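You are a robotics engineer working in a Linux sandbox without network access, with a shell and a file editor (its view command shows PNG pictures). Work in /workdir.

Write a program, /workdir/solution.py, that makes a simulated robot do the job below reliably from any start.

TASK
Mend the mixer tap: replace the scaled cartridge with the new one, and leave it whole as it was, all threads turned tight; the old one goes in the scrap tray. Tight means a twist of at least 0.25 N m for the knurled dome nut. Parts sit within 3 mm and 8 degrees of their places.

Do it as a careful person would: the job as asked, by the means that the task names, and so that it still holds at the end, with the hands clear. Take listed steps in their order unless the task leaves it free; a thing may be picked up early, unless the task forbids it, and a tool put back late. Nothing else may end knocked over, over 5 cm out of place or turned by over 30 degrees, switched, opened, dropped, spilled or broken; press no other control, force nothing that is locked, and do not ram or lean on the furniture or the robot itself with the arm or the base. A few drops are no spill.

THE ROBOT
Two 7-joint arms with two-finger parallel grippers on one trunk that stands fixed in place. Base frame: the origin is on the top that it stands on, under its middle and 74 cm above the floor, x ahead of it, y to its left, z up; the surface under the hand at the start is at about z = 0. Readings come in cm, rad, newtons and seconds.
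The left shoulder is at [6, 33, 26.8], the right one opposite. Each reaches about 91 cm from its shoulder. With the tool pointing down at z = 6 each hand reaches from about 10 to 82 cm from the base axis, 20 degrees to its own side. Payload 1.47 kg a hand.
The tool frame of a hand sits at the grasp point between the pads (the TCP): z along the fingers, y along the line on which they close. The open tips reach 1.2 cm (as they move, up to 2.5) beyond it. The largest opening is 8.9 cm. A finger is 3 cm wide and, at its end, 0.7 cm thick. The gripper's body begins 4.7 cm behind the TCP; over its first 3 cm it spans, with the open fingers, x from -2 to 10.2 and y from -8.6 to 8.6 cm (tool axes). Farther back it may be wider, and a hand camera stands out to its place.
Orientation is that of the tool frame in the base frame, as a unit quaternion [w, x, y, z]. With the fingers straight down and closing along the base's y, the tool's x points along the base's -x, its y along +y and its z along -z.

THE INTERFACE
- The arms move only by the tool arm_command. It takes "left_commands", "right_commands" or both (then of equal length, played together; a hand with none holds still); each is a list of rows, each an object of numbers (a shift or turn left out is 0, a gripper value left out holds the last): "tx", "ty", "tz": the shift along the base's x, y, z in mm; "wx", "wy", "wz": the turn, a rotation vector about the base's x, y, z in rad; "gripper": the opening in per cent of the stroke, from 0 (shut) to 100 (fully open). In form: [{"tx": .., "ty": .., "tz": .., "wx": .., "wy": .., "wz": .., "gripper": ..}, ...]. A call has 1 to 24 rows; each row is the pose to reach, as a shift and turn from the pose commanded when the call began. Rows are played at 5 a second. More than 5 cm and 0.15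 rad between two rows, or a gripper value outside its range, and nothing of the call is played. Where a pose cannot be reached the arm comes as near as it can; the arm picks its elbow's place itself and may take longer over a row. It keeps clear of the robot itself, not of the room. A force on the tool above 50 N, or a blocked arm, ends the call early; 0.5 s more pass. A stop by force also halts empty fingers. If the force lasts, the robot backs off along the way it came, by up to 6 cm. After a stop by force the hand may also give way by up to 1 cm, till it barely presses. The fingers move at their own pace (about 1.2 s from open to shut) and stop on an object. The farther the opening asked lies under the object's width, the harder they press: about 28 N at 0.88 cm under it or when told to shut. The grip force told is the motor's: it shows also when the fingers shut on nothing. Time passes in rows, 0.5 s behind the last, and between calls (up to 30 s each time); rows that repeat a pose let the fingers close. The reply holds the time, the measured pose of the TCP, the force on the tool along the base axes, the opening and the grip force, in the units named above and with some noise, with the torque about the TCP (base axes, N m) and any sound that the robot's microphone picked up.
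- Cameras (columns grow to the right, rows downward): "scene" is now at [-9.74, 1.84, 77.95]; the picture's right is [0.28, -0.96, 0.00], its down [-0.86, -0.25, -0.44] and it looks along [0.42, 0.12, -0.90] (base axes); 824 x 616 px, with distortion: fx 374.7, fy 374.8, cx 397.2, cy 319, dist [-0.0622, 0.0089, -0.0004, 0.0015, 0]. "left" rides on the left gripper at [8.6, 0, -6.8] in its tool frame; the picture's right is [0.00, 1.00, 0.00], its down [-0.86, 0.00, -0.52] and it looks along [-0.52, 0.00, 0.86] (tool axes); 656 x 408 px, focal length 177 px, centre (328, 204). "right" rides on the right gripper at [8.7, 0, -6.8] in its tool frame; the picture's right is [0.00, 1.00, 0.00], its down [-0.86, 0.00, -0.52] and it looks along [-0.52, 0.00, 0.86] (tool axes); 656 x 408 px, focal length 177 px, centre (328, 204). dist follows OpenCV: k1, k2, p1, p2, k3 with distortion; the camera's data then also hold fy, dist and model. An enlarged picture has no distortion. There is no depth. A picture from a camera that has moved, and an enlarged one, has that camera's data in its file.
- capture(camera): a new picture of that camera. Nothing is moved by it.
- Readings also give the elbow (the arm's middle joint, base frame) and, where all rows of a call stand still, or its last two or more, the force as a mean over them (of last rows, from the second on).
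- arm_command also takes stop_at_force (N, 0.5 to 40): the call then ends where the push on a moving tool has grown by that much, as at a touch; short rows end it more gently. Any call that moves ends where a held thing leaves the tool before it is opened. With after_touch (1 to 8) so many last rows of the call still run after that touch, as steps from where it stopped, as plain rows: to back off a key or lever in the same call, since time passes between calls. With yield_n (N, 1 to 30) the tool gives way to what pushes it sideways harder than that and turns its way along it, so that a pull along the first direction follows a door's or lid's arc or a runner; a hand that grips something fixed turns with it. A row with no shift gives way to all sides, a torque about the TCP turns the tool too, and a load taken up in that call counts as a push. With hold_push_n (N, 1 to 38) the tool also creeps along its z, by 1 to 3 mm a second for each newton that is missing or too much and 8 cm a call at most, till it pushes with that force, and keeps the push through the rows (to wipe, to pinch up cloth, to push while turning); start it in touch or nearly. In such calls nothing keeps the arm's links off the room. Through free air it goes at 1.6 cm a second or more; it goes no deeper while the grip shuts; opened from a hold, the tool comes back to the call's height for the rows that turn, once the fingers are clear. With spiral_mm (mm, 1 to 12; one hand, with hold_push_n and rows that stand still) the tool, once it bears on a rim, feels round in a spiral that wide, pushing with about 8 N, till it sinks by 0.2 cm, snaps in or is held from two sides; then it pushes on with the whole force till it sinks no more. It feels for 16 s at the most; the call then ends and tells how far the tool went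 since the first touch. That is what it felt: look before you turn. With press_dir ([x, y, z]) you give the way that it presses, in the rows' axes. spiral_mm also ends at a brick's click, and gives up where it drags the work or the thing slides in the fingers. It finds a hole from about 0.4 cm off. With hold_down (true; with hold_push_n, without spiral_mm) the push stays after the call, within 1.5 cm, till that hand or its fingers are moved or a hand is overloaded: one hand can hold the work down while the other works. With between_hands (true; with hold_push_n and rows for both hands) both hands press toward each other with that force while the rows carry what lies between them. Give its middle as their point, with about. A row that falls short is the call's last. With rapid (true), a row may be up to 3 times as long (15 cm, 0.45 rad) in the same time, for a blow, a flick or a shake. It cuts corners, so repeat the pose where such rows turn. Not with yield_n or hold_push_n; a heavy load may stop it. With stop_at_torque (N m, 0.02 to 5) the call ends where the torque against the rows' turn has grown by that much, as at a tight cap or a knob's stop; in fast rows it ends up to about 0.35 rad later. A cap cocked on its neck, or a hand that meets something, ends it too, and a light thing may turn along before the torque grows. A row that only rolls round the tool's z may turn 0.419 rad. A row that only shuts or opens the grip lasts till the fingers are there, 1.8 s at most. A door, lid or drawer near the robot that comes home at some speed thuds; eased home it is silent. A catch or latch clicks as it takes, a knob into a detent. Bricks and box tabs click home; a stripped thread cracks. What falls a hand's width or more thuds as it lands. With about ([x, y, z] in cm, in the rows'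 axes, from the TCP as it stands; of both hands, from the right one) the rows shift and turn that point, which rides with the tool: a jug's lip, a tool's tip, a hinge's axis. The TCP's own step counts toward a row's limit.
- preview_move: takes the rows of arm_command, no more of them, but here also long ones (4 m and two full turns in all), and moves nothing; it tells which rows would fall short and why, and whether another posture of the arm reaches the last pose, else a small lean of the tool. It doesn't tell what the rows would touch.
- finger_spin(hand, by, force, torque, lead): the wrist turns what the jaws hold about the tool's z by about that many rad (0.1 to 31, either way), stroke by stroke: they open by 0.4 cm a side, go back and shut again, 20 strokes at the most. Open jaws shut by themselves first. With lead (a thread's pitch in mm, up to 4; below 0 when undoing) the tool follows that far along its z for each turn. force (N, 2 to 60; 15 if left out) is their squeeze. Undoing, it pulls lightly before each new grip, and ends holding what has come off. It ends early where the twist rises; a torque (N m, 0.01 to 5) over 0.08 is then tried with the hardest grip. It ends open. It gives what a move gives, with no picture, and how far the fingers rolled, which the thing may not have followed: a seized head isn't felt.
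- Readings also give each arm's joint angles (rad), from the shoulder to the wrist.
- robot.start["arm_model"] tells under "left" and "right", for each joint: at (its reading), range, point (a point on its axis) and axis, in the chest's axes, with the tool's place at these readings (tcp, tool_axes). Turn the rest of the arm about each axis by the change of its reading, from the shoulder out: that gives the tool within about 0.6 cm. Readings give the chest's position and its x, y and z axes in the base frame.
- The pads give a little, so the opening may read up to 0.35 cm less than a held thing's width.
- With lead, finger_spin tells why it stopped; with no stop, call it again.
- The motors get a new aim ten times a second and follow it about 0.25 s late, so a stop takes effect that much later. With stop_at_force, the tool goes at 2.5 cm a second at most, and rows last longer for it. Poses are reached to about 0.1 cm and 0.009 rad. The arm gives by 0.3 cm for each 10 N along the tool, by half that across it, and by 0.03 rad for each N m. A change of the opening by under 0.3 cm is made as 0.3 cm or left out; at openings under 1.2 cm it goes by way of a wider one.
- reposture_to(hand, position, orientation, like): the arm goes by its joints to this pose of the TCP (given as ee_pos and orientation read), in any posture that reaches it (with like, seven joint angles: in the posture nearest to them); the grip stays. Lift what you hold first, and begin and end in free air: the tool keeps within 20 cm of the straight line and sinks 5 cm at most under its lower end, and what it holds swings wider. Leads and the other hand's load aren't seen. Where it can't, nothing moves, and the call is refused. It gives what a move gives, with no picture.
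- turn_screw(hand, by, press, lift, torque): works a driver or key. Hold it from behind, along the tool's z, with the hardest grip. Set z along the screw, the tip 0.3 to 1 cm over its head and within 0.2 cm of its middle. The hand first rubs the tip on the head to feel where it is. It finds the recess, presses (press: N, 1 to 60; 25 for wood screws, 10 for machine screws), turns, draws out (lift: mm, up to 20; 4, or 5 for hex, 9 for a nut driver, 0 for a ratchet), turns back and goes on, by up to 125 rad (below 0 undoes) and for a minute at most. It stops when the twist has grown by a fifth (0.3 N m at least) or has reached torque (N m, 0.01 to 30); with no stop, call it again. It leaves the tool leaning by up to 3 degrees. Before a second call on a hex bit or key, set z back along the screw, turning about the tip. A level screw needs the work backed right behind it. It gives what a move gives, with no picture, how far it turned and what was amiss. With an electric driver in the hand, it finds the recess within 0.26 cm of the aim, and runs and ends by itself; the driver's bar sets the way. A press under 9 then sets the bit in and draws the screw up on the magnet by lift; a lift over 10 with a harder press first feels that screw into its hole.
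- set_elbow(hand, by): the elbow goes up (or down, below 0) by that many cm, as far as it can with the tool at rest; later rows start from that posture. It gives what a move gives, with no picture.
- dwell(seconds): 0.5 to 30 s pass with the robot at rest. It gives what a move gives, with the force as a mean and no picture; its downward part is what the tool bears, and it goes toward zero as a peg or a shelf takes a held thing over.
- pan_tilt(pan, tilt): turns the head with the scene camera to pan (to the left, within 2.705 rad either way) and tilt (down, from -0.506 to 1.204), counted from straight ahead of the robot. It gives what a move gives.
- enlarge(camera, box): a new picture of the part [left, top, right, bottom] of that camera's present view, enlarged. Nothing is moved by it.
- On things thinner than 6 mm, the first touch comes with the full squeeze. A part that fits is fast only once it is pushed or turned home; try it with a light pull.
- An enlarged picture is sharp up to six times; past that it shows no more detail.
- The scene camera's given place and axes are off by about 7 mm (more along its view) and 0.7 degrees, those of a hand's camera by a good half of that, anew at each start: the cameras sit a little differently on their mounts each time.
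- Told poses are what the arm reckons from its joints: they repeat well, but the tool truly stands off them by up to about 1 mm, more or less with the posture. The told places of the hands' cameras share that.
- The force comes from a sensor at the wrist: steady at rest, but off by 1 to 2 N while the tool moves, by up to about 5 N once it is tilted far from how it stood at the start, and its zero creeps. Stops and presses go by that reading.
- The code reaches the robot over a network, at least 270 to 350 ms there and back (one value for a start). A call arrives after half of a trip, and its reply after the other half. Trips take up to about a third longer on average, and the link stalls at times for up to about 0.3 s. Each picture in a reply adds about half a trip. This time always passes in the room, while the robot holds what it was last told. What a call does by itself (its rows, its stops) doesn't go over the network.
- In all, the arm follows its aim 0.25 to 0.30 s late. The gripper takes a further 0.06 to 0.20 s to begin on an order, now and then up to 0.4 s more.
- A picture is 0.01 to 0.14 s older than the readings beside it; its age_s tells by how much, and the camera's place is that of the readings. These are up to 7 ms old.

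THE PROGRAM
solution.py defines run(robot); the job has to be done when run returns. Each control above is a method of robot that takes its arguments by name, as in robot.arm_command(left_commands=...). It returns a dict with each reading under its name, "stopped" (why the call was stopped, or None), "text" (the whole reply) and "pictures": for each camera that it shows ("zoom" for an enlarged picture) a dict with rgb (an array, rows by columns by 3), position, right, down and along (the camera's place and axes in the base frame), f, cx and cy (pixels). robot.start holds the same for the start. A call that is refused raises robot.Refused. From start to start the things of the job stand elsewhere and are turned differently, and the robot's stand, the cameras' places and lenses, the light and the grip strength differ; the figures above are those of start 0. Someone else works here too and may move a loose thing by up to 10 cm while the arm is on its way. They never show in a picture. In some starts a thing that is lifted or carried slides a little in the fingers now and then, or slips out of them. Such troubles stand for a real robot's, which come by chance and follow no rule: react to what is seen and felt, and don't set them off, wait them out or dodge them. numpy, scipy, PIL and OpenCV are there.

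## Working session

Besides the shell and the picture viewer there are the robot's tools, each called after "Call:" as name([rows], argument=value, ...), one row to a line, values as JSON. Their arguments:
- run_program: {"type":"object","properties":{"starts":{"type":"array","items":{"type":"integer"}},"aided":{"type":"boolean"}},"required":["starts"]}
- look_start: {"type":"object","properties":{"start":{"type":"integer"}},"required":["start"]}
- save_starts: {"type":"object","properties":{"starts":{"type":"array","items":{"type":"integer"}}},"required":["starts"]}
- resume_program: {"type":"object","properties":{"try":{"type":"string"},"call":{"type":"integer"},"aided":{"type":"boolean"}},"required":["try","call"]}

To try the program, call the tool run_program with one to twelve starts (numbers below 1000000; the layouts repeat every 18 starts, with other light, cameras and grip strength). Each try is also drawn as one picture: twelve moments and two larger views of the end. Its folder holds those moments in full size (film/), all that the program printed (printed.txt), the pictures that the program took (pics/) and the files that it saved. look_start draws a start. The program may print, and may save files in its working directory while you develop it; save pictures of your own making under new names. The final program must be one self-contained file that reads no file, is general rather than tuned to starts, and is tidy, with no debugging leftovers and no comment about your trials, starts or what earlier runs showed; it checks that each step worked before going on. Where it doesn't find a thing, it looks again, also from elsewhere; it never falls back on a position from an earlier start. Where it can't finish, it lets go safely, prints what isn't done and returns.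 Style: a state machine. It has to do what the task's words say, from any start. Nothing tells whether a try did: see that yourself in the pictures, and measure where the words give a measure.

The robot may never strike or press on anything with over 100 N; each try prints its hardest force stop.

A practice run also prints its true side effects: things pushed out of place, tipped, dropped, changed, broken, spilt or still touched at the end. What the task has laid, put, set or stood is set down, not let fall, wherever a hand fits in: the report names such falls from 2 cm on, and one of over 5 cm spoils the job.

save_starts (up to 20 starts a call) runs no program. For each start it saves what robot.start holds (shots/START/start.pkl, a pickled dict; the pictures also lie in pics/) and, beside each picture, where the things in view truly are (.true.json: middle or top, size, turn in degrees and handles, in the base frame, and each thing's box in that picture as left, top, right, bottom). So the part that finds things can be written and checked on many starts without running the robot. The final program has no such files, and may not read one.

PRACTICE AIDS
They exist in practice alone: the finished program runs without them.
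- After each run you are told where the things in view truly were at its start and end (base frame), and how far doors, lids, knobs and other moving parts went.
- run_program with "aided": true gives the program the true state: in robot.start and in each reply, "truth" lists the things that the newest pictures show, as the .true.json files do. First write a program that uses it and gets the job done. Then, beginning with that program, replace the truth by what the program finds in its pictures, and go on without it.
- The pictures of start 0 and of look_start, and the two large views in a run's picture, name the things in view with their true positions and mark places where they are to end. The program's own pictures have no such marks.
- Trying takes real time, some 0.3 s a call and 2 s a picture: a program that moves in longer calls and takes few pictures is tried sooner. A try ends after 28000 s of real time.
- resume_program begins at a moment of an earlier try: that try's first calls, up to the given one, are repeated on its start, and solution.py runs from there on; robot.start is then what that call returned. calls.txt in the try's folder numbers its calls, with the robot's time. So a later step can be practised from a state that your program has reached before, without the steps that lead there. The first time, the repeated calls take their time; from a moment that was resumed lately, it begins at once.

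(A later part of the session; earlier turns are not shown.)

```bash
cd /workdir; cat dev/x26.py; cat dev/x22.py; cat dev/hooks.py; wc -l src/*.py
```

```text
# staged toppling: lays parts over on purpose, to practise standing them up again
CAP[0] = 1900
TILTS = {'lever back': turn(x=-2.05), 'lever side': turn(y=1.15), 'lever side2': turn(y=-1.15), 'nut back': turn(x=2.25), 'nut side': turn(x=1.55), 'new side': turn(x=1.3), 'new side2': turn(y=1.3)}
def topple(job, kind, rng):
    hands, room, arm = job.hands, job.room, job.arm
    name = kind.split()[0]; target = SHAPES[name].grounded(TILTS[kind])
    def pose_for(grip):
        for h in np.arange(0.5, 10, .5):
            pose = shift(z=h) @ target
            if lean_of(pose @ grip.tool) < 1.25 and clears_ground(shift(z=-0.5) @ pose @ grip.tool, grip.width): return pose
    def rate(grip):
        p = pose_for(grip)
        return None if p is None else carry(p, SHAPES[name].middle)[2] + 3 * lean_of(p @ grip.tool) + rng.uniform(0, 2)
    if not hands.take(arm, name, rate): say('cannot topple', kind); return
    hands.lift(arm)
    options = [p for _, p in itertools.islice(room.placings(arm, name, arm.hold, pose_for(arm.hold), room.free_spots(arm, name, arm), 5), 20)]
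    placed = hands.bring_over(arm, [(0, options[i]) for i in rng.permutation(len(options))], 7.5)
    hands.move(arm, placed @ arm.hold.tool); hands.release(arm); say('TOPPLED', kind, off(name, room.poses[name]))
    room.last_seen[name] = room.poses.pop(name)
def erect(job, name):
    for visit in range(5):
        try:
            job.take_stock()
            job.hands.fetch(name, lambda grip: next(job.room.seatings(job.arm, name, grip), [None])[0] if grip.square else None)
            say('ERECTED', name); job.hands.park(job.arm); return
        except Setback as e: say('Setback', e)
    say('FAILED', name)
def main(robot):
    rng = np.random.default_rng(int(robot.start['pictures']['scene']['rgb'].sum()) + SEED)
    job = Job(robot); job.survey(); job.measure_tap(); job.remove_lever()
    kinds = [str(k) for k in rng.permutation(KINDS)]; say('plan', kinds)
    for kind in kinds:
        try:
            job.take_stock()
            if kind.startswith('nut'): job.remove_nut()
            topple(job, kind, rng)
        except Setback as e: say('Setback in topple', e)
        erect(job, kind.split()[0])
    job.withdraw()
SEED, KINDS = 0, ['nut back', 'nut back', 'nut back']
wrap(Hands, 'tip_up', lambda r, s, a: say('  tipped up', off('nut', a.load_pose), 'F', a.force))

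# staged toppling: lays parts over on purpose, to practise standing them up again
CAP[0] = 1900
TILTS = {'lever back': turn(x=-2.05), 'lever side': turn(y=1.15), 'lever side2': turn(y=-1.15), 'nut back': turn(x=2.25), 'nut side': turn(x=1.55), 'new side': turn(x=1.3), 'new side2': turn(y=1.3)}
def topple(job, kind, rng):
    hands, room, arm = job.hands, job.room, job.arm
    name = kind.split()[0]; target = SHAPES[name].grounded(TILTS[kind])
    def pose_for(grip):
        for h in np.arange(0.5, 10, .5):
            pose = shift(z=h) @ target
            if lean_of(pose @ grip.tool) < 1.25 and clears_ground(shift(z=-0.5) @ pose @ grip.tool, grip.width): return pose
    def rate(grip):
        p = pose_for(grip)
        return None if p is None else carry(p, SHAPES[name].middle)[2] + 3 * lean_of(p @ grip.tool) + rng.uniform(0, 2)
    if not hands.take(arm, name, rate): say('cannot topple', kind); return
    hands.lift(arm)
    options = [p for _, p in itertools.islice(room.placings(arm, name, arm.hold, pose_for(arm.hold), room.free_spots(arm, name, arm), 5), 20)]
    placed = hands.bring_over(arm, [(0, options[i]) for i in rng.permutation(len(options))], 7.5)
    hands.move(arm, placed @ arm.hold.tool); hands.release(arm); say('TOPPLED', kind, off(name, room.poses[name]))
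    room.last_seen[name] = room.poses.pop(name)
def erect(job, name):
    for visit in range(5):
        try:
            job.take_stock()
            job.hands.fetch(name, lambda grip: next(job.room.seatings(job.arm, name, grip), [None])[0] if grip.square else None)
            say('ERECTED', name); job.hands.park(job.arm); return
        except Setback as e: say('Setback', e)
    say('FAILED', name)
def main(robot):
    rng = np.random.default_rng(int(robot.start['pictures']['scene']['rgb'].sum()) + SEED)
    job = Job(robot); job.survey(); job.measure_tap(); job.remove_lever()
    kinds = [str(k) for k in rng.permutation(KINDS)]; say('plan', kinds)
    for kind in kinds:
        try:
            job.take_stock()
            if kind.startswith('nut'): job.remove_nut()
            topple(job, kind, rng)
        except Setback as e: say('Setback in topple', e)
        erect(job, kind.split()[0])
    job.withdraw()
SEED, KINDS = 0, ['lever back', 'lever side', 'nut back', 'new side', 'lever side2']


# ---- dev hooks
import pickle, traceback, time
np.set_printoptions(precision=2, suppress=True, linewidth=190, legacy='1.25')
LOG, TRUTH, NOW, CAP = [], {}, [0.0], [1500]
TN = {'lever': 'tap lever', 'nut': 'knurled dome nut', 'old': 'scaled cartridge', 'new': 'new cartridge', 'tray': 'scrap tray', 'leaflet': 'leaflet'}
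def say(*a): print(f"[{len(LOG)} t{NOW[0]:.0f}]", *a)
def packed(r):
    return {**r, 'pictures': {k: {**p, 'rgb': cv2.imencode('.png', p['rgb'])[1]} for k, p in r['pictures'].items()}}
def note(r):
    NOW[0] = r.get('t', NOW[0])
    if r['pictures']:
        TRUTH.clear(); TRUTH.update({t['name']: t for t in r.get('truth', [])})
def off(name, P):
    t = TRUTH.get(TN.get(name))
    if P is None: return ''
    txt = f"at {place_of(P)} yaw {np.degrees(yaw_of(P)):.0f} tilt {np.degrees(tilt_of(P)):.0f}"
    if t is None: return txt
    c = carry(P, SHAPES[name].corners); mid = (c.min(0) + c.max(0)) / 2 if t.get('tilt', 0) > 3 else carry(P, SHAPES[name].middle)
    d = np.r_[mid[:2] - t['centre'][:2], c[:, 2].min() - t['foot_top_z'][0]]
    dy = np.degrees(wrapped(yaw_of(P) - np.radians(t['yaw']), PERIOD.get(name, np.pi)))
    return txt + f" | err {d} {dy:.0f}deg truetilt {t.get('tilt')}" + (' BAD' if np.abs(d).max() > 0.3 and name != 'leaflet' else '')
def wrap(cls, name, after=None, before=None):
    old = getattr(cls, name)
    def new(s, *a, **k):
        if before: before(s, *a, **k)
        r = old(s, *a, **k)
        if after: after(r, s, *a, **k)
        return r
    setattr(cls, name, new)
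def after_call(r, s, name, **a):
    LOG.append((name, a, packed(r))); note(r)
    if NOW[0] > CAP[0]: raise RuntimeError('dev time cap')
    heard = [l for l in r['text'].splitlines() if l.startswith('heard')]
    side = a.get('hand') or ('left' if 'left_commands' in a else 'right')
    if name == 'preview_move' and 'fall short' in r['text']: say('   preview:', r['text'].splitlines()[0][:170])
    elif r.get('stopped') or heard:
        say('   ', name, side, 'stopped:', r.get('stopped'), heard, 'p', r.get(side + '_ee_pos'), 'F', r.get(side + '_ft_force'), 'w', r.get(side + '_grip_width'))
wrap(Link, 'call', after_call)
SEEN = []
def record(kind):
    def f(s, *a):
        SEEN.append((kind, len(LOG), [x.side if isinstance(x, Arm) else x for x in a], dict(s.room.poses), {x.side: (x.held, x.hold and tuple(x.hold)) for x in s.room.arms}, dict(s.corrections), list(s.link.pictures)))
    return f
for _n in ('examine', 'measure_load', 'seek'): wrap(Eyes, _n, before=record(_n))
wrap(Eyes, 'examine', lambda r, s, n, c, g: say(f"  examine {n} {c} merit {r.merit:.2f}", off(n, r.pose)))
wrap(Eyes, 'seek', lambda r, s, n, g: say(f"  seek {n} merit {r.merit:.2f}"))
wrap(Eyes, 'measure_load', lambda r, s, a: say(f"  load {a.held} seen {r}", off(a.held, a.load_pose)))
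wrap(Hands, 'look_round', lambda r, s, n, p, sc: say(f"  look_round {n} near {p} merit {r.merit:.2f}", off(n, r.pose)))
SWARMS = []
def keep_swarm(r, s, name, searches, place):
    say(f"  swarm {name} n{len(searches)} merit {s.merit:.2f}", off(name, s.pose))
    SWARMS.append((len(LOG), name, place, TRUTH.get(TN[name]), s.pose, s.merit, [({k: cv2.imencode('.png', v)[1] if k == 'rgb' else v for k, v in vars(x.view).items() if k not in ('colours', 'gradients')}, cv2.imencode('.png', np.uint8(255 * x.open))[1]) for x in searches]))
wrap(Swarm, '__init__', keep_swarm)
wrap(Hands, 'shove', lambda r, s, a, n: say(f" {a.side} shoved {n}: {r}"))
wrap(Hands, 'park', before=lambda s, a, **k: say(f"  park {a.held} stance", (lambda p: p is not None and round(np.degrees(tilt_of(p))))(stance(a.held, a.hold))))
wrap(Eyes, 'shows_mat', lambda r, s, *a: r or say("  NO MAT"))
wrap(Eyes, 'calibrate', lambda r, s, side, sh, shots: say(f"  calibrated {side} {len(shots)} tap {place_of(r)} {np.degrees(yaw_of(r)):.1f}", TRUTH.get(TN['nut'], {}).get('centre'), TRUTH.get(TN['lever'], {}).get('yaw'), place_of(s.corrections[side]), np.degrees(rotvec_of(s.corrections[side]))))
wrap(Hands, 'close_on', lambda r, s, a, n, g: say(f" {a.side} took {n} lean {np.degrees(lean_of(a.pose)):.0f} roll {a.roll(a.pose):.1f} w {a.opening} square {g.square}"))
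wrap(Hands, 'lower', lambda r, s, a, p, f: say(f"  lowered {a.held} to {place_of(p)} left {r:.2f}"))
wrap(Hands, 'press', lambda r, s, a, e: say(f"  pressed to {place_of(a.pose)}"))
wrap(Strokes, 'roll', lambda r, s, g, step, **k: s.arm.held and say(f"   stroke done {s.done:.2f} of {s.first:.1f}..{s.last:.1f} turned {s.turned:.2f} M {s.arm.reading('moment')} F {s.arm.force} j {s.arm.reading('joint angles')[2::2]}"))
for _n in [*STEPS, 'take_stock', 'withdraw']: wrap(Job, _n, before=lambda s, _n=_n: say('==', _n, f'cpu {time.process_time():.0f}'))
SAID, _print = [], print
def print(*a):
    _print(*a)
    if a and str(a[0]).startswith(('Setback', 'Giving', 'Not done', 'The ', 'CRASH')): SAID.append(' '.join(map(str, a)).replace('Setback in ', 'S:').replace('The dome nut withstands', '').replace('The tap is mended.', 'OK')[:90])
def run(robot):
    LOG.append(('start', {}, packed(robot.start))); note(robot.start)
    try: main(robot)
    except Exception as e: open('trace.txt', 'w').write(traceback.format_exc()); print('CRASH', repr(e)[:150], traceback.extract_tb(e.__traceback__)[-1][1:3])
    finally:
        say('END', f'cpu {time.process_time():.0f}'); pickle.dump(LOG, open('log.pkl', 'wb')); pickle.dump(SEEN, open('seen.pkl', 'wb')); pickle.dump(SWARMS, open('swarms.pkl', 'wb')); print('.' + ' ' * 2600 + '.'); print('SUMMARY', ' | '.join(SAID))
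def main(robot): Job(robot).run()
   234 src/a_geom.py
   273 src/b_arm.py
   115 src/c_parts.py
   428 src/d_vision.py
   380 src/e_plan.py
   170 src/f_eyes.py
   479 src/g_hands.py
   266 src/h_job.py
  2345 total
```

```bash
cd /workdir; cat src/g_hands.py
```

```text
# ---------------------------------------------------------------- handling

TRIES = 12
MOST_PUSH = 40.0
GIVE = 0.013


class Hands:
    """What the arms can do: go about, look for things, take parts, set them down and press them."""

    def __init__(self, link, room, eyes):
        self.link, self.room, self.eyes = link, room, eyes
        self.main, self.missed = room.arms[0], []

    # going about

    def check(self, arm, stopped=None):
        """Raises a setback where the load has gone or a move met something."""
        if arm.held and (arm.opening < arm.hold.width - 0.55 or "left the tool" in (stopped or "")):
            name = arm.held
            self.link.call("dwell", seconds=2.0)
            if arm.opening < 0.4:
                self.room.last_seen[name], arm.held, arm.hold = arm.load_pose, None, None
                raise Setback(f"the {NAMES[name]} slipped out of the fingers")
            arm.hold = arm.hold._replace(width=arm.opening, square=False)
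            raise Setback(f"the {NAMES[name]} shifted in the fingers")
        if stopped:
            raise Setback(f"a move was stopped: {stopped}")

    def move(self, arm, goal, step=3.0, **options):
        self.check(arm, arm.line(goal, step, **options))

    def feel(self, arm, goal, force, step=0.3):
        """Moves slowly toward a pose; tells whether something was met on the way."""
        stopped = arm.line(goal, step, stop_at_force=force)
        met = "as much as was asked" in (stopped or "")
        self.check(arm, None if met else stopped)
        return met

    def settle(self, arm, joints=None):
        gap = self.room.gap(moved_balls(arm.aim, arm.end_balls(arm.opening)))
        arm.settle(np.clip(gap / 2, 0.15, 1.5), joints)
        self.check(arm)

    def travel(self, arm, goal, opening=None, then=(), ceiling=CEILING):
        """Takes a hand to a pose, if there is a clear way under a ceiling and it can then go on to some more poses."""
        for turning in ((0, 1), (0.5, 1), (0, 0.5)):
            legs = self.room.path(arm, goal, max(arm.opening, opening or 0), turning, ceiling)
            if legs is not None and arm.can_follow(legs[0] + legs[1], opening, then):
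                break
        else:
            return False
        for leg in legs:
            while stage := self.room.stage(arm, leg):
                self.check(arm, arm.play(stage, opening))
                self.settle(arm)
                leg = leg[len(stage):]
        if apart(arm.pose, goal)[0] > 0.5:
            raise Setback("the arm fell short of its goal")
        return True

    def travel_to_any(self, arm, goals, opening=None):
        return any(self.travel(arm, goal, opening) for goal in itertools.islice(goals, TRIES))

    def back_away(self, arm):
        """Shifts or rolls a low hand that cannot be raised to where it can."""
        exits = self.room.exits(arm) if arm.aim[2, 3] < CRUISE else []
        for tool in exits[:2 * TRIES]:
            if arm.can_follow([tool, raised(tool)]):
                if not alike(tool, arm.aim, 0.01, 0.01):
                    arm.line(tool, 1.0, stop_at_force=5)
                return

    def retire(self, arm, places):
        """Takes an arm up and out of the way of work at some places."""
        for tool, joints in self.room.retreats(arm, places)[:TRIES]:
            if self.travel(arm, tool, STROKE):
                self.settle(arm, joints)
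                return

    # looking

    def go_look(self, arm, points, rolls, stand):
        """Brings a hand's camera to where it sees some points, at one of some rolls and near a stand from them."""
        centre, hidden = points.mean(0) * [1, 1, 0], self.room.hider(without=arm)
        options = []
        for (rank, roll), change in itertools.product(enumerate(rolls), grid((0, -6, 6, 14), (0, -6, 6), (0, 4, 9))):
            tool = standing(*centre, arm.polar(centre)[1] + roll) @ shift(*change + stand) @ DOWN
            strain = self.room.strain(arm, tool, STROKE)
            if strain is not None and self.room.gap(moved_balls(tool, hand_balls(STROKE))) > 3:
                view = self.eyes.foreseen(arm.side, tool)
                seen = view.shows(view.project(points), 15) & ~hidden(view, points)
                options.append((strain + 8 * (1 - seen.mean()) + 0.2 * rank + 0.15 * np.linalg.norm(change), tool))
        return self.travel_to_any(arm, cheapest(options), STROKE)

    def outlooks(self, near):
        """Moves the cameras to one outlook after another, at first round a pose if there is one."""
        yield
        height = 28 if {"tap", "leaflet"} <= self.room.poses.keys() else 36
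        other = self.room.other(self.main)
        areas = [] if near is None else [(self.main, place_of(near))]
        areas += [(arm, arm.shoulder + circle(32, count=6)[i]) for i in (0, 1, -1) for arm in (self.main, other)]
        for arm, centre in areas:
            self.link.call("pan_tilt", pan=float(np.arctan2(centre[1], centre[0] + 10)), tilt=1.1)
            for roll in (0.0, 2.0, -2.0):
                points = self.room.ground(centre + np.r_[circle(8, count=8), circle(16, count=8)], "tap")
                if self.go_look(arm, points + [0, 0, 1.5], roll + np.array([0, 0.4, -0.4]), [10, 0, height]):
                    if height > 30:
                        self.room.mat.add(self.eyes.wide(arm.side))
                    yield
            if arm is other:
                self.retire(arm, [self.main.shoulder + [25, 0, 0], [25, 0, 0]])

    def inspect(self, name, pose, height):
        """What the working hand's camera shows of a thing near a pose, from a good place at some height."""
        points = carry(pose, SHAPES[name].points[::4])
        placed = self.go_look(self.main, points, np.radians([0, 45, -45, 90, -90, 135, -135]), [6, 0, height])
        merit, pose = self.eyes.examine(name, self.main.side, pose)
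        return Sighting(merit if placed else 0.7 * merit, pose)

    def look_round(self, name, place, scans):
        """What the working hand's camera shows of a part near a place from several sides, or else in some scans."""
        points, closer = place + np.r_[circle(7, count=8), circle(2, count=8)], []
        for roll in (-2.0, 0.0, 2.0):
            if self.go_look(self.main, points, roll + np.array([0, 0.5, -0.5]), [4, 0, 25]):
                closer.append(self.eyes.scan(name, self.eyes.close_up(self.main.side, points, 1.5)))
        searches = (closer + scans[::-1])[:3]
        swarm = Swarm(name, searches, place)
        single = self.eyes.examine(name, self.main.side, swarm.pose)
        if single.bears_out(swarm.pose):
            return Sighting(max(swarm.merit, single.merit) + 0.1, single.pose)
        return Sighting(swarm.merit * (len(searches) > 1), swarm.pose)

    def hunt(self, name, near):
        """Finds a lost part, however it lies: whatever shows that is not accounted for is looked at from all round."""
        middle, scans, tried = SHAPES[name].middle, [], []

        def fresh(place):
            return place is not None and all(np.linalg.norm((place - each)[:2]) > 3 for each in tried)

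        for count, _ in enumerate(self.outlooks(near)):
            scans.append(self.eyes.scan(name, self.eyes.wide(self.main.side)))
            sighting, leads = self.eyes.seek(name, near), []
            if sighting.merit > FAINT and fresh(carry(sighting.pose, middle)):
                leads.append(carry(sighting.pose, middle))
                if (sighting := self.inspect(name, sighting.pose, 24)).merit > SURE:
                    return sighting.pose
            if count > 0:
                leads.append(self.eyes.oddest(scans[-4:], tried))
            if count == 3:
                leads.append(place_of(self.room.seat("nut")))
            for place in filter(fresh, leads):
                sighting = self.look_round(name, place, scans)
                if sighting.merit > CREDIBLE:
                    return sighting.pose
                tried.append(place)
        raise Impasse(f"the {NAMES[name]} is nowhere to be seen")

    def search(self, name, near):
        """Looks for a thing everywhere and from many places."""
        self.back_away(self.main)
        if name in PARTS and self.main.side in self.eyes.calibrated:
            return self.hunt(name, near)
        for count, _ in enumerate(self.outlooks(near)):
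            sighting = self.eyes.seek(name, near)
            if sighting.merit > max(CREDIBLE, 0.6 - 0.05 * count):
                return sighting.pose
        raise Impasse(f"the {NAMES[name]} is nowhere to be seen")

    def find(self, name, arm=None):
        """Measures a thing with an arm's camera where it should be, or else searches for it."""
        room = self.room
        expected = room.last_seen[name] = room.poses.pop(name, room.last_seen.get(name))
        self.note(name, self.eyes.examine(name, arm.side, expected) if arm else Sighting(0.0, expected), expected)

    def look_at(self, name, height):
        """Takes the working hand to a good view of a thing, and measures it anew."""
        expected = self.room.poses[name]
        self.note(name, self.inspect(name, expected, height), expected)

    def note(self, name, sighting, expected):
        good = sighting.merit > CREDIBLE or sighting.bears_out(expected)
        self.room.poses[name] = sighting.pose if good else self.search(name, expected)

    def calibrate(self, arm, name):
        """Looks at the tap from all round with an arm's camera to learn how that is mounted; gives the tap's pose."""
        tap, shots = self.room.poses["tap"], []
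        points = carry(tap, SHAPES[name].points[::3])
        for roll, stand in ((-1.9, (-2, 4, 23)), (-0.6, (5, -4, 25)), (0.6, (-2, -4, 23)), (1.9, (5, 4, 25))):
            if self.go_look(arm, points, roll + np.array([0, 0.3, -0.3, 0.6, -0.6]), stand):
                hidden = self.room.hider(*("tap", *PARTS) if name == "whole" else ["tap"])
                for area in (circle(8, 1.0), circle(3, SHAPES[name].corners[:, 2].max() - 1.5)):
                    shots.append((self.eyes.close_up(arm.side, carry(tap, area), 1.5), hidden))
        if len(shots) < 4:
            raise Setback("the tap cannot be seen from enough sides")
        return self.eyes.calibrate(arm.side, SHAPES[name], shots)

    # taking

    def take(self, arm, name, rate):
        """Grips a part in the way that rates best, after a last look at it; tells whether there was a way."""
        for attempt in range(5):
            expected = self.room.poses[name]
            grips = self.room.grips(arm, name, expected, rate)
            for grip in itertools.islice((each for each in grips if self.untried(expected, each)), TRIES):
                tool = expected @ grip.tool
                if self.travel(arm, tool @ shift(z=-HOVER), grip.width + SPARE_OPENING, then=[tool]):
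                    break
            else:
                return False
            seated = self.room.on_tap(name) and self.room.misfit(name).aside < 1e-6
            worth_a_look = attempt == 0 or (attempt == 1 and self.eyes.has_sight_of(arm, name))
            if worth_a_look and not seated and tilt_of(expected) < 0.45:
                self.find(name, arm)
            if alike(tool, self.room.poses[name] @ grip.tool, 0.6, 0.15) and apart(arm.aim, tool)[0] < HOVER + 1:
                self.close_on(arm, name, grip)
                return True
        raise Setback(f"the {NAMES[name]} is not where it was seen")

    def untried(self, pose, grip):
        """Whether a grip is a square one, or unlike those that have missed."""
        return grip.square or not any(alike(pose @ grip.tool, tool, 1.0, 0.3) for tool in self.missed)

    def close_on(self, arm, name, grip):
        tool = self.room.poses[name] @ grip.tool
        self.move(arm, tool @ shift(z=-HOVER))
        met = self.feel(arm, tool, 6, step=1.0) and apart(arm.pose, tool)[0] > 0.25
        if not met:
            arm.grip(0)
        self.room.last_seen[name] = self.room.poses.pop(name)
        if met or not -0.4 < arm.opening - grip.width < (0.4 if grip.square else 0.6):
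            self.missed.append(tool)
            arm.grip(grip.width + SPARE_OPENING)
            self.move(arm, tool @ shift(z=-HOVER))
            raise Setback(f"the fingers missed the {NAMES[name]}")
        arm.held, arm.hold = name, grip

    def lift(self, arm):
        """Raises the load, gently while it is on the tap."""
        name, pose = arm.held, arm.load_pose
        rise = CLEAR_HEIGHT[name] + 0.5 - pose[2, 3] if self.room.over_tap(pose) else 0.0
        if rise > 0 and self.feel(arm, shift(z=rise) @ arm.aim, 10 if name == "nut" else MOST_PUSH):
            raise Setback(f"the {NAMES[name]} does not come off")
        self.move(arm, shift(z=1.0 if rise > 0 else 2.5) @ arm.aim, 1.0)

    # setting down

    def bring_over(self, arm, options, height):
        """Carries the load, low if it can, to some height over the best of some (strain, pose); gives that pose."""
        ranked = enumerate(itertools.islice(options, 3 * TRIES))
        poses = cheapest((strain + 0.1 * rank, pose) for rank, (strain, pose) in ranked)[:TRIES]
        for headroom, pose in itertools.product((5.0, CEILING), poses):
            tool = pose @ arm.hold.tool
            back, ceiling = tool @ shift(z=-HOVER), max(arm.aim[2, 3], tool[2, 3] + height) + headroom
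            if self.travel(arm, shift(z=height) @ tool, None, [tool, back, raised(back)], min(ceiling, CEILING)):
                return pose
        raise Setback(f"there is no way to bring the {NAMES[arm.held]} to its place")

    def lower(self, arm, pose, free):
        """Lowers the load to a pose till it touches, by feel from some height on; gives the height that is left."""
        seen = self.eyes.measure_load(arm)
        tool = pose @ arm.hold.tool
        self.move(arm, shift(z=max(free, arm.aim[2, 3] - tool[2, 3])) @ tool)
        if seen:
            self.move(arm, shift(z=free) @ tool)
        self.feel(arm, shift(z=-1.0) @ tool, 4)
        return arm.pose[2, 3] - tool[2, 3]

    def release(self, arm):
        """Opens the fingers and draws the hand back."""
        name, opening = arm.held, arm.opening + SPARE_OPENING
        self.room.poses[name], arm.held, arm.hold = arm.load_pose, None, None
        arm.grip(opening)
        self.move(arm, arm.aim @ shift(z=-HOVER), 1.5)

    def tip_up(self, arm):
        """Presses the nut on the mat while the fingers slide round on it, then leans it back so far that it stands."""
        leaning, nut = arm.aim, arm.load_pose
        swing = self.room.swing(arm, nut, leaning)
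        if swing and len(self.room.stage(arm, swing)) == len(swing) and arm.can_follow(swing):
            self.check(arm, arm.play([shift(z=-0.5) @ tool for tool in [leaning] * 2 + swing], stop_at_force=35))
            arm.hold = arm.hold._replace(tool=inverse(nut) @ arm.pose)
            for tool in (swing[-1], leaning):
                self.move(arm, shift(z=2.0) @ tool)
            self.feel(arm, shift(z=-0.6) @ leaning, 4)

    def set_down(self, arm, pose, slack):
        """Lets the load go where it touches, if that is no higher over a pose than some slack."""
        name = arm.held
        if self.lower(arm, pose, 1.2 if arm.hold.square else slack + 0.4) > slack:
            raise Setback(f"something is in the way of the {NAMES[name]}")
        if is_unsteady(name, pose):
            self.tip_up(arm)
        self.release(arm)
        self.find(name, arm)

    def park(self, arm, erect=True):
        """Sets the load on a bare place where the working hand can take it: as upright as can be, or as it lies."""
        name, grip = arm.held, arm.hold
        upright, level = stance(name, grip), level_stance(name, arm.load_pose)
        keep_level = upright is None or (not erect and clears_ground(level @ grip.tool, grip.width))
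        pose = level if keep_level else upright
        spots = self.room.free_spots(arm, name, self.main)
        for _ in range(4):
            options = self.room.placings(arm, name, grip, pose, spots, 2.5)
            placed = self.bring_over(arm, ((strain + self.outlay(arm, each), each) for strain, each in options), 7.5)
            under = carry(placed, SHAPES[name].corners[::3]) * [1, 1, 0]
            if self.eyes.shows_mat(arm.side, (under[:, None] + circle(1.5, count=4)).reshape(-1, 3)):
                self.set_down(arm, placed, 3.0)
                return
            spots = [spot for spot in spots if np.linalg.norm(spot[:2] - placed[:2, 3]) > 10]
        raise Setback(f"there is no bare place for the {NAMES[name]}")

    # getting a part into the right grip

    def outlay(self, arm, pose):
        """What it would cost the working hand to right an arm's load after that is set down at a pose."""
        name = arm.held
        if tilt_of(pose) < LYING or (is_unsteady(name, pose) and self.room.swing(arm, pose, pose @ arm.hold.tool)):
            return 0.0
        grip = next(self.room.grips(self.main, name, pose, partial(righting_cost, name)), None)
        return 50.0 if grip is None else righting_cost(name, grip)

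    def fetch(self, name, rate):
        """Takes a part up in the working hand, after standing it elsewhere or otherwise as long as no grip rates."""
        for _ in range(6):
            if self.take(self.main, name, rate):
                self.lift(self.main)
                return
            self.rearrange(name)
        raise Setback(f"the {NAMES[name]} cannot be got into the right grip")

    def rearrange(self, name):
        """Gets a part to stand more upright or more in the open, with whichever hand can."""
        for action in (self.restand, self.shove):
            if action(self.main, name) or self.with_other_hand(action, name):
                if name not in self.room.poses:
                    self.find(name)
                return
        raise Setback(f"the {NAMES[name]} lies where no hand can get at it")

    def with_other_hand(self, action, name):
        other, place = self.room.other(self.main), place_of(self.room.poses[name])
        self.retire(self.main, [place_of(self.room.poses["tap"]), place])
        try:
            if other.side not in self.eyes.calibrated:
                self.calibrate(other, "tap")
            return action(other, name)
        finally:
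            if not other.held:
                self.make_way(other, place)

    def make_way(self, arm, *places):
        """Takes an arm away from all the things, and from some more places."""
        self.retire(arm, [*places, *map(place_of, self.room.poses.values())])

    def restand(self, arm, name):
        """Takes a part and parks it as upright as can be; tells whether there was a way."""
        if not self.take(arm, name, partial(righting_cost, name)):
            return False
        self.lift(arm)
        self.park(arm)
        return True

    def shove(self, arm, name):
        """Pushes a part with the shut fingers to where there is more room; tells whether there was a way."""
        room = self.room
        for way in room.slides(arm, name):
            for start in itertools.islice(room.shoves(arm, name, way), 3):
                if self.travel(arm, start @ shift(z=-HOVER), 0, then=[start, shift(*way) @ start]):
                    room.last_seen[name] = shift(*way) @ room.poses.pop(name)
                    if not self.feel(arm, start, 6, step=1.0):
                        self.feel(arm, shift(*way) @ start, 10)
                    self.move(arm, arm.aim @ shift(z=-HOVER), 1.5)
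                    return True
        return False

    # pressing

    def press(self, arm, enough):
        """Pushes down step by step, giving way sideways, till enough(push) holds or the push is as hard as is safe."""
        zero, felt = arm.force_at_rest(), np.zeros(3)
        for _ in range(30):
            if enough(felt[2]) or felt[2] > MOST_PUSH:
                break
            sink = np.clip(0.03 * (MOST_PUSH + 2 - felt[2]), 0.05, 0.25 if arm.held else 0.12)
            self.check(arm, arm.play([shift(*GIVE * felt[:2], -sink) @ arm.aim] * 3))
            felt = arm.force - zero
        self.check(arm, arm.play([arm.pose] * 3))


# ---------------------------------------------------------------- turning the nut

PITCH, THREAD_LENGTH = 0.15, 0.6
MOST_TURNING = 45.0
SNUG_TWIST, ENOUGH_TWIST, FULL_TWIST = 0.1, 0.32, 0.42


class Strokes:
    """Turns the nut in the working hand by rolls of the wrist, following its thread, with a new grip for each roll."""

    def __init__(self, hands, way):
        self.hands, self.arm, self.way = hands, hands.main, way
        self.axis, self.opening, self.done, self.turned = self.arm.aim, self.arm.opening + 1.1, 0.0, 0.0
        self.first, self.last = -self.room_to_roll(-way), self.room_to_roll(way)

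    def room_to_roll(self, way):
        arm, room, tools = self.arm, self.hands.room, []
        rolls = way * np.arange(0.2, 5.5, 0.2)
        rolled = [self.axis @ turn(z=-roll) for roll in rolls if abs(arm.roll(self.axis) + roll) < 2.55]
        for tool, joints in zip(rolled, arm.course(rolled)):
            if room.strain(arm, tool, self.opening) is None or room.link_gap(arm, joints) < 0.3:
                break
            tools.append(tool)
        while tools and not arm.can_follow(tools, self.opening):
            del tools[-2:]
        return 0.2 * len(tools)

    def pose(self, done, turned):
        """The tool's pose when a stroke has gone so far, and the nut has been turned by so much in all."""
        rise = min(THREAD_LENGTH, turned * PITCH / (2 * np.pi))
        return shift(z=self.way * rise) @ self.axis @ turn(z=-self.way * done)

    def roll(self, goal, step, **options):
        """Rolls the wrist to a place in the stroke, with the nut if it is held; tells whether the twist stopped it."""
        if self.last - self.first < 0.55:
            raise Setback("the hand has no room to turn the dome nut")
        held, middle = bool(self.arm.held), (self.first + self.last) / 2
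        gains = np.linspace(0, goal - self.done, 2 + int(abs(goal - self.done) / step))[1:]
        stopped = self.arm.play([self.pose(self.done + gain, self.turned + held * gain) for gain in gains], **options)
        done = middle + wrapped(self.way * (yaw_of(self.arm.aim) - yaw_of(self.axis)) - middle)
        self.done, self.turned = done, self.turned + held * (done - self.done)
        if stopped == "out of reach":
            self.first, self.last = (self.first, done - 0.25) if gains[0] > 0 else (done + 0.25, self.last)
            return self.roll(np.clip(done, self.first, self.last), step)
        twisted = "torque grew" in (stopped or "")
        self.hands.check(self.arm, None if twisted else stopped)
        return twisted

    def grip_anew(self):
        arm, room, grip = self.arm, self.hands.room, self.arm.hold
        room.poses["nut"], arm.held, arm.hold = arm.load_pose, None, None
        arm.grip(self.opening)
        self.roll(self.first, 0.4)
        arm.grip(0)
        room.last_seen["nut"], arm.held, arm.hold = room.poses.pop("nut"), "nut", grip

    def undo(self):
        """Turns till a light pull, free of any side load, lifts the nut; tells whether it came to that."""
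        arm = self.arm
        while self.turned < MOST_TURNING:
            self.roll(self.last, 0.4)
            self.hands.move(arm, shift(*GIVE * arm.force_at_rest()[:2]) @ arm.aim)
            if not self.hands.feel(arm, shift(z=1.0) @ arm.aim, 8, step=0.1):
                return True
            self.hands.move(arm, self.pose(self.done, self.turned))
            self.grip_anew()
        return False

    def tighten(self):
        """Runs the nut down, then turns on in small steps till it is tight; gives the twist that it withstood."""
        zero = np.median([self.twist_at(self.done) for _ in range(3)])
        while self.turned < MOST_TURNING:
            twisted = self.roll(self.last, 0.07, stop_at_torque=0.2)
            if self.done > self.last - 0.35:
                self.grip_anew()
            elif twisted:
                twists = []
                while len(twists) < 3 or (SNUG_TWIST < np.median(twists[-3:]) < FULL_TWIST and len(twists) < 11):
                    twists.append(self.twist_at(self.done + 0.03) - zero)
                if (twist := np.median(twists[-5:] if len(twists) == 11 else twists[-3:])) > ENOUGH_TWIST:
                    return twist
        return 0.0

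    def twist_at(self, goal):
        self.roll(goal, 0.1)
        return self.arm.reading("moment")[2]
```

```bash
cd /workdir; cat src/h_job.py; cat src/c_parts.py
```

```text
# ---------------------------------------------------------------- the job

MOST_VISITS = 7
STEPS = {"survey": "finding the things", "measure_tap": "measuring the tap", "remove_lever": "taking the lever off",
         "remove_nut": "undoing the dome nut", "scrap_old": "putting the scaled cartridge in the tray",
         "fit_cartridge": "fitting the new cartridge", "fit_nut": "setting the dome nut on",
         "tighten_nut": "tightening the dome nut", "fit_lever": "setting the lever on",
         "latch_lever": "pressing the lever home", "inspect": "the last look"}


class Job:
    """A state machine: each state is a method that does one step, checks it and names the next state."""

    def __init__(self, robot):
        self.link = Link(robot)
        self.room = Room([Arm(self.link, side) for side in ("right", "left")])
        self.eyes = Eyes(self.link, self.room)
        self.hands = Hands(self.link, self.room, self.eyes)
        self.mended = False

    @property
    def arm(self):
        return self.hands.main

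    def run(self):
        state, visits, shaken = "survey", Counter(), False
        while state != "done" and visits[state] < MOST_VISITS:
            visits[state] += 1
            try:
                if shaken:
                    self.take_stock()
                state, shaken = getattr(self, state)(), False
            except Setback as setback:
                print(f"Setback in {STEPS[state]}: {setback}.")
                shaken = True
            except Impasse as impasse:
                print(f"Giving up in {STEPS[state]}: {impasse}.")
                break
        self.withdraw()
        if state == "done":
            print("The tap is mended.")
        else:
            print("Not done:", "; ".join(list(STEPS.values())[list(STEPS).index(state):]))

    def empty(self, arm):
        """Lets go of a part where it sits on the tap, else sets it down on the mat."""
        pose = arm.load_pose
        if self.room.over_tap(pose) and pose[2, 3] < SEAT_HEIGHT[arm.held] + 0.8:
            self.hands.release(arm)
        else:
            self.hands.lift(arm)
            self.hands.park(arm, erect=False)

    def take_stock(self):
        """After a setback: empties the hands and finds the things that have gone."""
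        for arm in self.room.arms:
            self.hands.back_away(arm)
            if arm.held:
                self.empty(arm)
                if arm is not self.arm:
                    self.hands.make_way(arm)
        lost = [name for name in LOOSE if name not in self.room.poses]
        if lost and "tap" in self.room.poses:
            self.hands.look_at("leaflet", 34)
            for name in lost:
                self.hands.find(name)
                for other in self.room.neighbours(name):
                    self.hands.look_at(other, 24)

    def withdraw(self):
        """Leaves both hands empty and clear of the things."""
        for arm in self.room.arms:
            try:
                if arm.held:
                    self.empty(arm)
            except (Setback, Impasse):
                if arm.held:
                    arm.line(shift(z=-arm.aim[2, 3]) @ arm.aim, 0.5, stop_at_force=4)
                    arm.held = None
                    arm.grip(arm.opening + SPARE_OPENING)
            if arm.aim[2, 3] < 30:
                arm.line(shift(z=30 - arm.aim[2, 3]) @ arm.aim, stop_at_force=10)

    def fetch_to_fit(self, name):
        """Takes a part in a grip with which it can be fitted, holds it over the tap and lowers it till it touches."""
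        def rate(grip):
            return next(self.room.seatings(self.arm, name, grip), [None])[0] if grip.square else None

        self.hands.fetch(name, rate)
        rim = CLEAR_HEIGHT[name] - SEAT_HEIGHT[name]
        seat = self.hands.bring_over(self.arm, self.room.seatings(self.arm, name, self.arm.hold), rim + 1.5)
        return self.hands.lower(self.arm, seat, rim + 0.6)

    def take_nut_to_turn(self):
        """Grips the nut on the tap where the hand has room to roll both ways."""
        def rate(grip):
            tools = [self.room.poses["nut"] @ grip.tool @ turn(z=roll) for roll in (-0.8, -0.4, 0.4, 0.8)]
            return sum(3 for tool in tools if self.room.strain(self.arm, tool, grip.width + 1.1, ["nut"]) is None)

        if not self.hands.take(self.arm, "nut", lambda grip: rate(grip) if grip.square else None):
            raise Setback("the dome nut is out of reach")

    def height_left(self, name):
        return self.arm.load_pose[2, 3] - SEAT_HEIGHT[name]

    def feel_for_hole(self):
        stopped = self.arm.play([self.arm.aim] * 3, hold_push_n=8, spiral_mm=3)
        self.hands.check(self.arm, stopped if "left the tool" in (stopped or "") else None)

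    def let_go_and_look(self, name):
        self.hands.release(self.arm)
        self.hands.find(name, self.arm)

    def sits(self, name, up):
        return self.room.on_tap(name) and self.room.misfit(name).within(up)

    # the states

    def survey(self):
        room = self.room
        for camera in CAMERAS:
            room.mat.add(self.eyes.wide(camera))
        for name in ("leaflet", "whole", "tray", "new"):
            if name not in room.poses:
                self.hands.find(name)
        room.set_tap(room.poses.pop("whole"))
        return "measure_tap"

    def measure_tap(self):
        room = self.room
        work = [place_of(room.poses[name]) for name in ("tap", "tap", "tap", "tray", "new")]
        self.hands.main, idle = sorted(room.arms, key=lambda arm: sum(
            max(0, 25 - reach, reach - 58) + 0.01 * abs(reach - 40) for reach, _ in map(arm.polar, work)))
        self.hands.retire(idle, work)
        room.set_tap(self.hands.calibrate(self.arm, "whole"))
        self.hands.look_at("leaflet", 34)
        return "remove_lever"

    def remove_lever(self):
        if self.room.on_tap("lever"):
            self.hands.fetch("lever", lambda grip: 0.0 if grip.square else 10.0)
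            self.hands.park(self.arm)
        return "remove_nut"

    def remove_nut(self):
        if self.room.on_tap("nut"):
            self.take_nut_to_turn()
            if not Strokes(self.hands, 1).undo():
                self.let_go_and_look("nut")
                raise Setback("the dome nut is still on its thread")
            self.hands.lift(self.arm)
            self.hands.park(self.arm)
        return "scrap_old"

    def scrap_old(self):
        room, arm = self.room, self.arm

        def placings(grip):
            pose = level_stance("old", room.poses["old"] if "old" in room.poses else arm.load_pose)
            return room.placings(arm, "old", grip, pose, room.tray_spots(), 0.5)

        if not room.in_tray("old"):
            self.hands.fetch("old", lambda grip: next(placings(grip), [None])[0])
            for _ in range(3):
                tray = room.poses["tray"]
                pose = self.hands.bring_over(arm, placings(arm.hold), 7.5)
                sighting = self.eyes.examine("tray", arm.side, tray)
                if sighting.merit < CREDIBLE:
                    room.last_seen["tray"] = room.poses.pop("tray")
                    raise Setback("the scrap tray is not where it was")
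                room.poses["tray"] = sighting.pose
                if apart(tray, sighting.pose)[0] < 0.5:
                    break
            self.hands.set_down(arm, pose, 0.8)
            if not room.in_tray("old"):
                raise Setback("the scaled cartridge is not in the tray")
        return "inspect" if self.mended else "fit_cartridge"

    def fit_cartridge(self):
        if not self.sits("new", 0.28):
            if self.fetch_to_fit("new") > 2.6:
                self.feel_for_hole()
            if self.height_left("new") > 2.6:
                raise Setback("the new cartridge does not find the bore")
            self.hands.press(self.arm, lambda push: push > 25 and self.height_left("new") < 0.15)
            self.let_go_and_look("new")
            if not self.sits("new", 0.28):
                raise Setback("the new cartridge is not down in its seat")
        return "fit_nut"

    def fit_nut(self):
        if not self.sits("nut", 0.8):
            if self.fetch_to_fit("nut") > 0.85:
                self.feel_for_hole()
            self.let_go_and_look("nut")
            if not self.sits("nut", 0.8):
                raise Setback("the dome nut does not sit square on its thread")
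        return "tighten_nut"

    def tighten_nut(self):
        room = self.room
        room.poses["nut"] = shift(z=room.misfit("nut").up) @ room.seat("nut")
        self.take_nut_to_turn()
        twist = Strokes(self.hands, -1).tighten()
        self.let_go_and_look("nut")
        if twist < ENOUGH_TWIST or not self.sits("nut", 0.35):
            print("The dome nut did not run down tight; it is taken off again.")
            return "remove_nut"
        print(f"The dome nut withstands {twist:.2f} N m.")
        return "fit_lever"

    def fit_lever(self):
        if not self.sits("lever", 0.6):
            if self.fetch_to_fit("lever") > 1.0:
                self.feel_for_hole()
            self.let_go_and_look("lever")
            if not self.sits("lever", 0.6):
                raise Setback("the lever does not sit on the stem")
        return "latch_lever"

    def latch_lever(self):
        room, arm = self.room, self.arm
        top = room.seat("lever") @ shift(z=2.56 + tip_reach(0))
        tools = cheapest((strain if strain is None else strain + abs(np.sin(yaw)), tool)
                         for yaw in np.radians(range(0, 360, 30)) for tool in [top @ turn(z=yaw) @ DOWN]
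                         for strain in [room.strain(arm, tool, 0, ["lever"])])
        if not self.hands.travel_to_any(arm, [shift(z=2.5) @ tool for tool in tools]):
            raise Setback("the lever is out of reach")
        arm.grip(0)
        self.link.sounds.clear()
        if self.hands.feel(arm, shift(z=-3.0) @ arm.aim, 3):
            self.hands.press(arm, lambda push: self.link.heard("snap"))
        self.hands.move(arm, shift(z=2.5) @ arm.aim)
        arm.grip(STROKE)
        self.hands.find("lever", arm)
        if not (self.link.heard("snap") or self.lever_holds()) or not self.sits("lever", 0.2):
            return "fit_lever"
        self.mended = True
        return "inspect"

    def lever_holds(self):
        """Tries the lever with a light pull."""
        if not self.hands.take(self.arm, "lever", lambda grip: 0.0 if grip.square else None):
            raise Setback("the lever is out of reach")
        start, zero = self.arm.aim, self.arm.force_at_rest()
        for rise in np.arange(0.04, 0.3, 0.04):
            self.arm.play([shift(z=rise) @ start] * 3)
            pull = zero[2] - self.arm.force[2]
            if pull > 3.5:
                break
        self.hands.feel(self.arm, start, 8, step=0.1)
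        self.let_go_and_look("lever")
        return pull > 3.5 and not self.link.heard("pop")

    def inspect(self):
        self.hands.look_at("old", 22)
        sighting = self.eyes.examine("tray", self.arm.side, self.room.poses["tray"])
        if sighting.merit > CREDIBLE:
            self.room.poses["tray"] = sighting.pose
        return "done" if self.room.in_tray("old") else "scrap_old"


def run(robot):
    Job(robot).run()


# ---------------------------------------------------------------- the things of the job

PARTS = ("lever", "nut", "old", "new")
LOOSE = (*PARTS, "tray")
NAMES = {"lever": "lever", "nut": "dome nut", "old": "scaled cartridge", "new": "new cartridge",
         "whole": "tap", "tray": "scrap tray", "leaflet": "leaflet"}
SEAT_HEIGHT = {"lever": 12.4, "nut": 9.6, "old": 7.7, "new": 7.7}
CLEAR_HEIGHT = {"lever": 14.2, "nut": 14.2, "old": 10.7, "new": 10.7}
MASS_CENTRE = {"lever": (0, -1.3, 1.6), "nut": (0, 0, 1.3), "old": (0, 0, 2.0), "new": (0, 0, 2.0)}
PLATE_TOP, TRAY_FLOOR = 1.0, 0.4


def tap_shape():
    bolts = [ring(0.41, 1.3, x, y, count=12) for x in (-5.6, 5.6) for y in (-4.6, 4.6)]
    spout = [(-1.5, -3, 7.35), (-1.5, -12.3, 7.45), (1.5, -12.3, 7.45), (1.5, -3, 7.35)]
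    plate = np.r_[grid((-6, -4.3, 4.3, 6), (-3, -1, 1, 3), [1]), grid((-4, -2, 0, 2, 4), (-5, 5), [1])]
    around = np.r_[grid((-8.5, 8.5), (-5, 0, 5), [0]), grid((-5, 0, 5), (-7.5, 7.5), [0])]
    return Shape([block((-7, 7), (-6, 6), (0, 1)), lathe((2.65, 1), (2.65, 9.5)), lathe((2.05, 9.5), (2.05, 10.7)),
                  beam((-2, 1.5, 5.2, 7.34), (-12.3, 1.5, 5.2, 7.45))],
                 bolts + [frame_of((-6.98, 6.98), (-5.98, 5.98), 0.97), spout, ring(2.65, 9.52), ring(2.04, 10.7)],
                 spots=[("navy", plate), ("green", around), ("bare", grid([0], np.arange(-11.5, -3.5), [7.45]))],
                 spacing=0.7)


def lever_shape():
    def on_handle(x, y, depth):
        return x, y, 2.56 - 0.1 * y - depth

    rims = [[on_handle(-1.04, -1.5, root), on_handle(-1.04, -8.7, tip), on_handle(1.04, -8.7, tip),
             on_handle(1.04, -1.5, root)] for root, tip in ((0.08, 0.08), (0.92, 0.57))]
    dots = [ring(0.28, 2.6, x, 0.39, count=12) for x in (-0.39, 0.39)]
    socket = frame_of((-0.54, 0.54), (-0.54, 0.54), 0)
    faces = [on_handle(0, y, depth) for y in np.arange(-8, -2.0) for depth in (0, 0.95 + 0.04 * y)]
    return Shape([lathe((1.89, 0), (1.89, 2.22), (1.69, 2.56)),
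                  beam((-0.95, 1.04, 1.71, 2.58), (-8.7, 1.04, 2.86, 3.35))],
                 [ring(1.69, 2.56), ring(1.89, 0, count=18), socket] + dots + rims, [(1.89, 0.3, 2.2)],
                 [("bare", np.r_[faces, circle(1.2, 2.56, 6), circle(1.3, 0, 6)])], 0.45, chrome=True)


def nut_shape():
    return Shape([lathe((2.62, 0), (2.62, 1.75), (2.36, 2.3), (1.22, 2.56))],
                 [ring(1.22, 2.56), ring(2.36, 2.3, count=48), ring(2.62, 1.14), ring(2.62, 0), ring(2.1, 0)],
                 [(2.62, 0, 1.75)], [("bare", np.r_[circle(1.8, 2.44, 12), circle(2.35, 0, 12)])], chrome=True)


def cartridge_shape(body_colour, stem_colour):
    square = [(-0.5, -0.5), (0.5, -0.5), (0.5, 0.5), (-0.5, 0.5)]
    stem = [[(x, y, 4.25), (x, y, 6.3)] for x, y in square] + [frame_of((-0.35, 0.35), (-0.49, 0.49), 6.49)]
    lugs = [[(side * x, y, z) for x, y in ((1.73, -0.2), (2.0, -0.2), (2.0, 0.2), (1.73, 0.2))]
            for side in (-1, 1) for z in (2.46, 3.1)]
    lugs += [[(x, y, 2.46), (x, y, 3.1)] for x in (-2.0, 2.0) for y in (-0.2, 0.2)]
    body = np.r_[circle(1.45, 0.8, 10), circle(1.45, 1.8, 10), circle(1.45, 2.9, 8), circle(1.0, 0.28, 4)]
    top = np.r_[circle(0.86, 3.8, 6), circle(0.22, 5.5, 4), circle(0.1, 6.2, 3)]
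    return Shape([lathe((1.73, 0), (1.73, 3.15)), lathe((1.14, 3.15), (1.14, 4.1), (1.04, 4.25)),
                  Solid(np.r_[grid((-0.5, 0.5), (-0.5, 0.5), (4.25, 6.3)), grid((-0.35, 0.35), (-0.49, 0.49), [6.49])]),
                  block((-2.0, 2.0), (-0.2, 0.2), (2.46, 3.1))],
                 [ring(1.73, 0), ring(1.73, 3.15), ring(1.14, 3.15), ring(1.12, 4.18, count=24)] + stem + lugs,
                 [(1.73, 0, 3.15), (1.14, 3.15, 4.1)], [(body_colour, body), (stem_colour, top)],
                 spacing=0.25, spot_depth=0.28)


def tray_shape():
    around = np.r_[grid((-7.7, 7.7), (-4, 0, 4), [0]), grid((-4, 0, 4), (-6.7, 6.7), [0])]
    xs, ys = (-6.32, 6.32), (-5.32, 5.32)
    sides = [[(x, -4.3, 3), (x, 4.3, 3)] for x in xs] + [[(-5.3, y, 3), (5.3, y, 3)] for y in ys]
    walls = [block((x, 0.93 * x), ys, (0, 3)) for x in xs] + [block(xs, (y, 0.92 * y), (0, 3)) for y in ys]
    return Shape(walls + [block(xs, ys, (0, TRAY_FLOOR))], sides,
                 spots=[("red", grid((-5.6, -2, 2, 5.6), (-4.6, -1.5, 1.5, 4.6), [3])), ("green", around)], spacing=0.8)


def leaflet_shape():
    def on_face(spots):
        return np.array([(u, -9.65 + 0.494 * v, 0.87 * v) for u, v in spots])

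    border = on_face([(-21, 0), (21, 0), (21, 30.45), (-21, 30.45), (-21, 0)])
    paper = on_face([(u, v) for u in (-20, -7, 7, 20) for v in (1, 7, 13.5, 20, 26)] + [(0, 29), (10, 29), (19, 29)])
    print_ = on_face([(-17, 18), (-12, 18), (-4, 4), (1, 4), (9.5, 3.5), (9.5, 9.5), (13, 3.5), (13, 9.5)])
    return Shape([Solid([(x, y, z) for x in (-21, 21) for y, z in ((-9.65, 0), (5.4, 26.5), (9.65, 0))])], [border],
                 spots=[("pale", paper), ("dark", print_), ("green", grid(np.arange(-20, 21, 5), [-12.5], [0]))],
                 spacing=2.0)


def whole_shape(tap, nut, lever):
    """The tap with its nut and lever on."""
    pieces = ((tap, shift()), (nut, shift(z=SEAT_HEIGHT["nut"])), (lever, shift(z=SEAT_HEIGHT["lever"])))
    return Shape([Solid(carry(pose, solid.corners)) for shape, pose in pieces for solid in shape.solids],
                 [carry(pose, line) for shape, pose in pieces for line in shape.creases], (),
                 [(colour, carry(pose, points)) for shape, pose in pieces[::2] for colour, points in shape.spots])


def rests(shape, tilts, yaws):
    """The poses in which a thing may lie on level ground, with its middle over the origin."""
    return [shape.grounded(turn(z=yaw) @ tilt) for tilt in tilts for yaw in np.radians(yaws)]


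SHAPES = {"tap": tap_shape(), "lever": lever_shape(), "nut": nut_shape(), "old": cartridge_shape("bare", "bare"),
          "new": cartridge_shape("blue", "pale"), "tray": tray_shape(), "leaflet": leaflet_shape()}
SHAPES["whole"] = whole_shape(SHAPES["tap"], SHAPES["nut"], SHAPES["lever"])
ALL_ROUND = range(0, 360, 10)
UPRIGHT = {name: rests(SHAPES[name], [shift()], yaws) for name, yaws in (
    ("whole", ALL_ROUND), ("tray", range(0, 180, 10)), ("leaflet", range(-200, 21, 6)), ("lever", ALL_ROUND),
    ("nut", [0]), ("old", range(0, 180, 20)), ("new", range(0, 180, 20)))}
TOPPLED = {"lever": rests(SHAPES["lever"], [turn(x=0.098) @ turn(y=angle) for angle in (-np.pi / 2, np.pi / 2)]
                          + [turn(x=0.388), turn(x=-0.08) @ turn(y=np.pi)], ALL_ROUND),
           "nut": rests(SHAPES["nut"], [turn(x=np.pi)], [0]) + rests(SHAPES["nut"], [turn(x=np.pi / 2)], ALL_ROUND),
           "old": rests(SHAPES["old"], [turn(x=np.pi / 2)], ALL_ROUND),
           "new": rests(SHAPES["new"], [turn(x=np.pi / 2)], ALL_ROUND)}
RESTS = {name: poses + TOPPLED.get(name, []) for name, poses in UPRIGHT.items()}
ALIKE_TURNS = {name: np.radians(turns) for name, turns in (
    ("lever", [0]), ("nut", range(0, 360, 15)), ("old", [0, 180]), ("new", [0, 180]), ("tray", [0, 180]))}
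PERIOD = {"lever": 2 * np.pi, "nut": 1e-3, "old": np.pi, "new": np.pi}
CAMERA_MAST = [block((-10, 8), (-2.5, 2.5), (7, 11)), lathe((5.5, 0), (5.5, 8)),
               Solid(np.r_[circle(2.5, 10) - [3, 0, 0], circle(2.5, 45) - [11, 0, 0]])]
```

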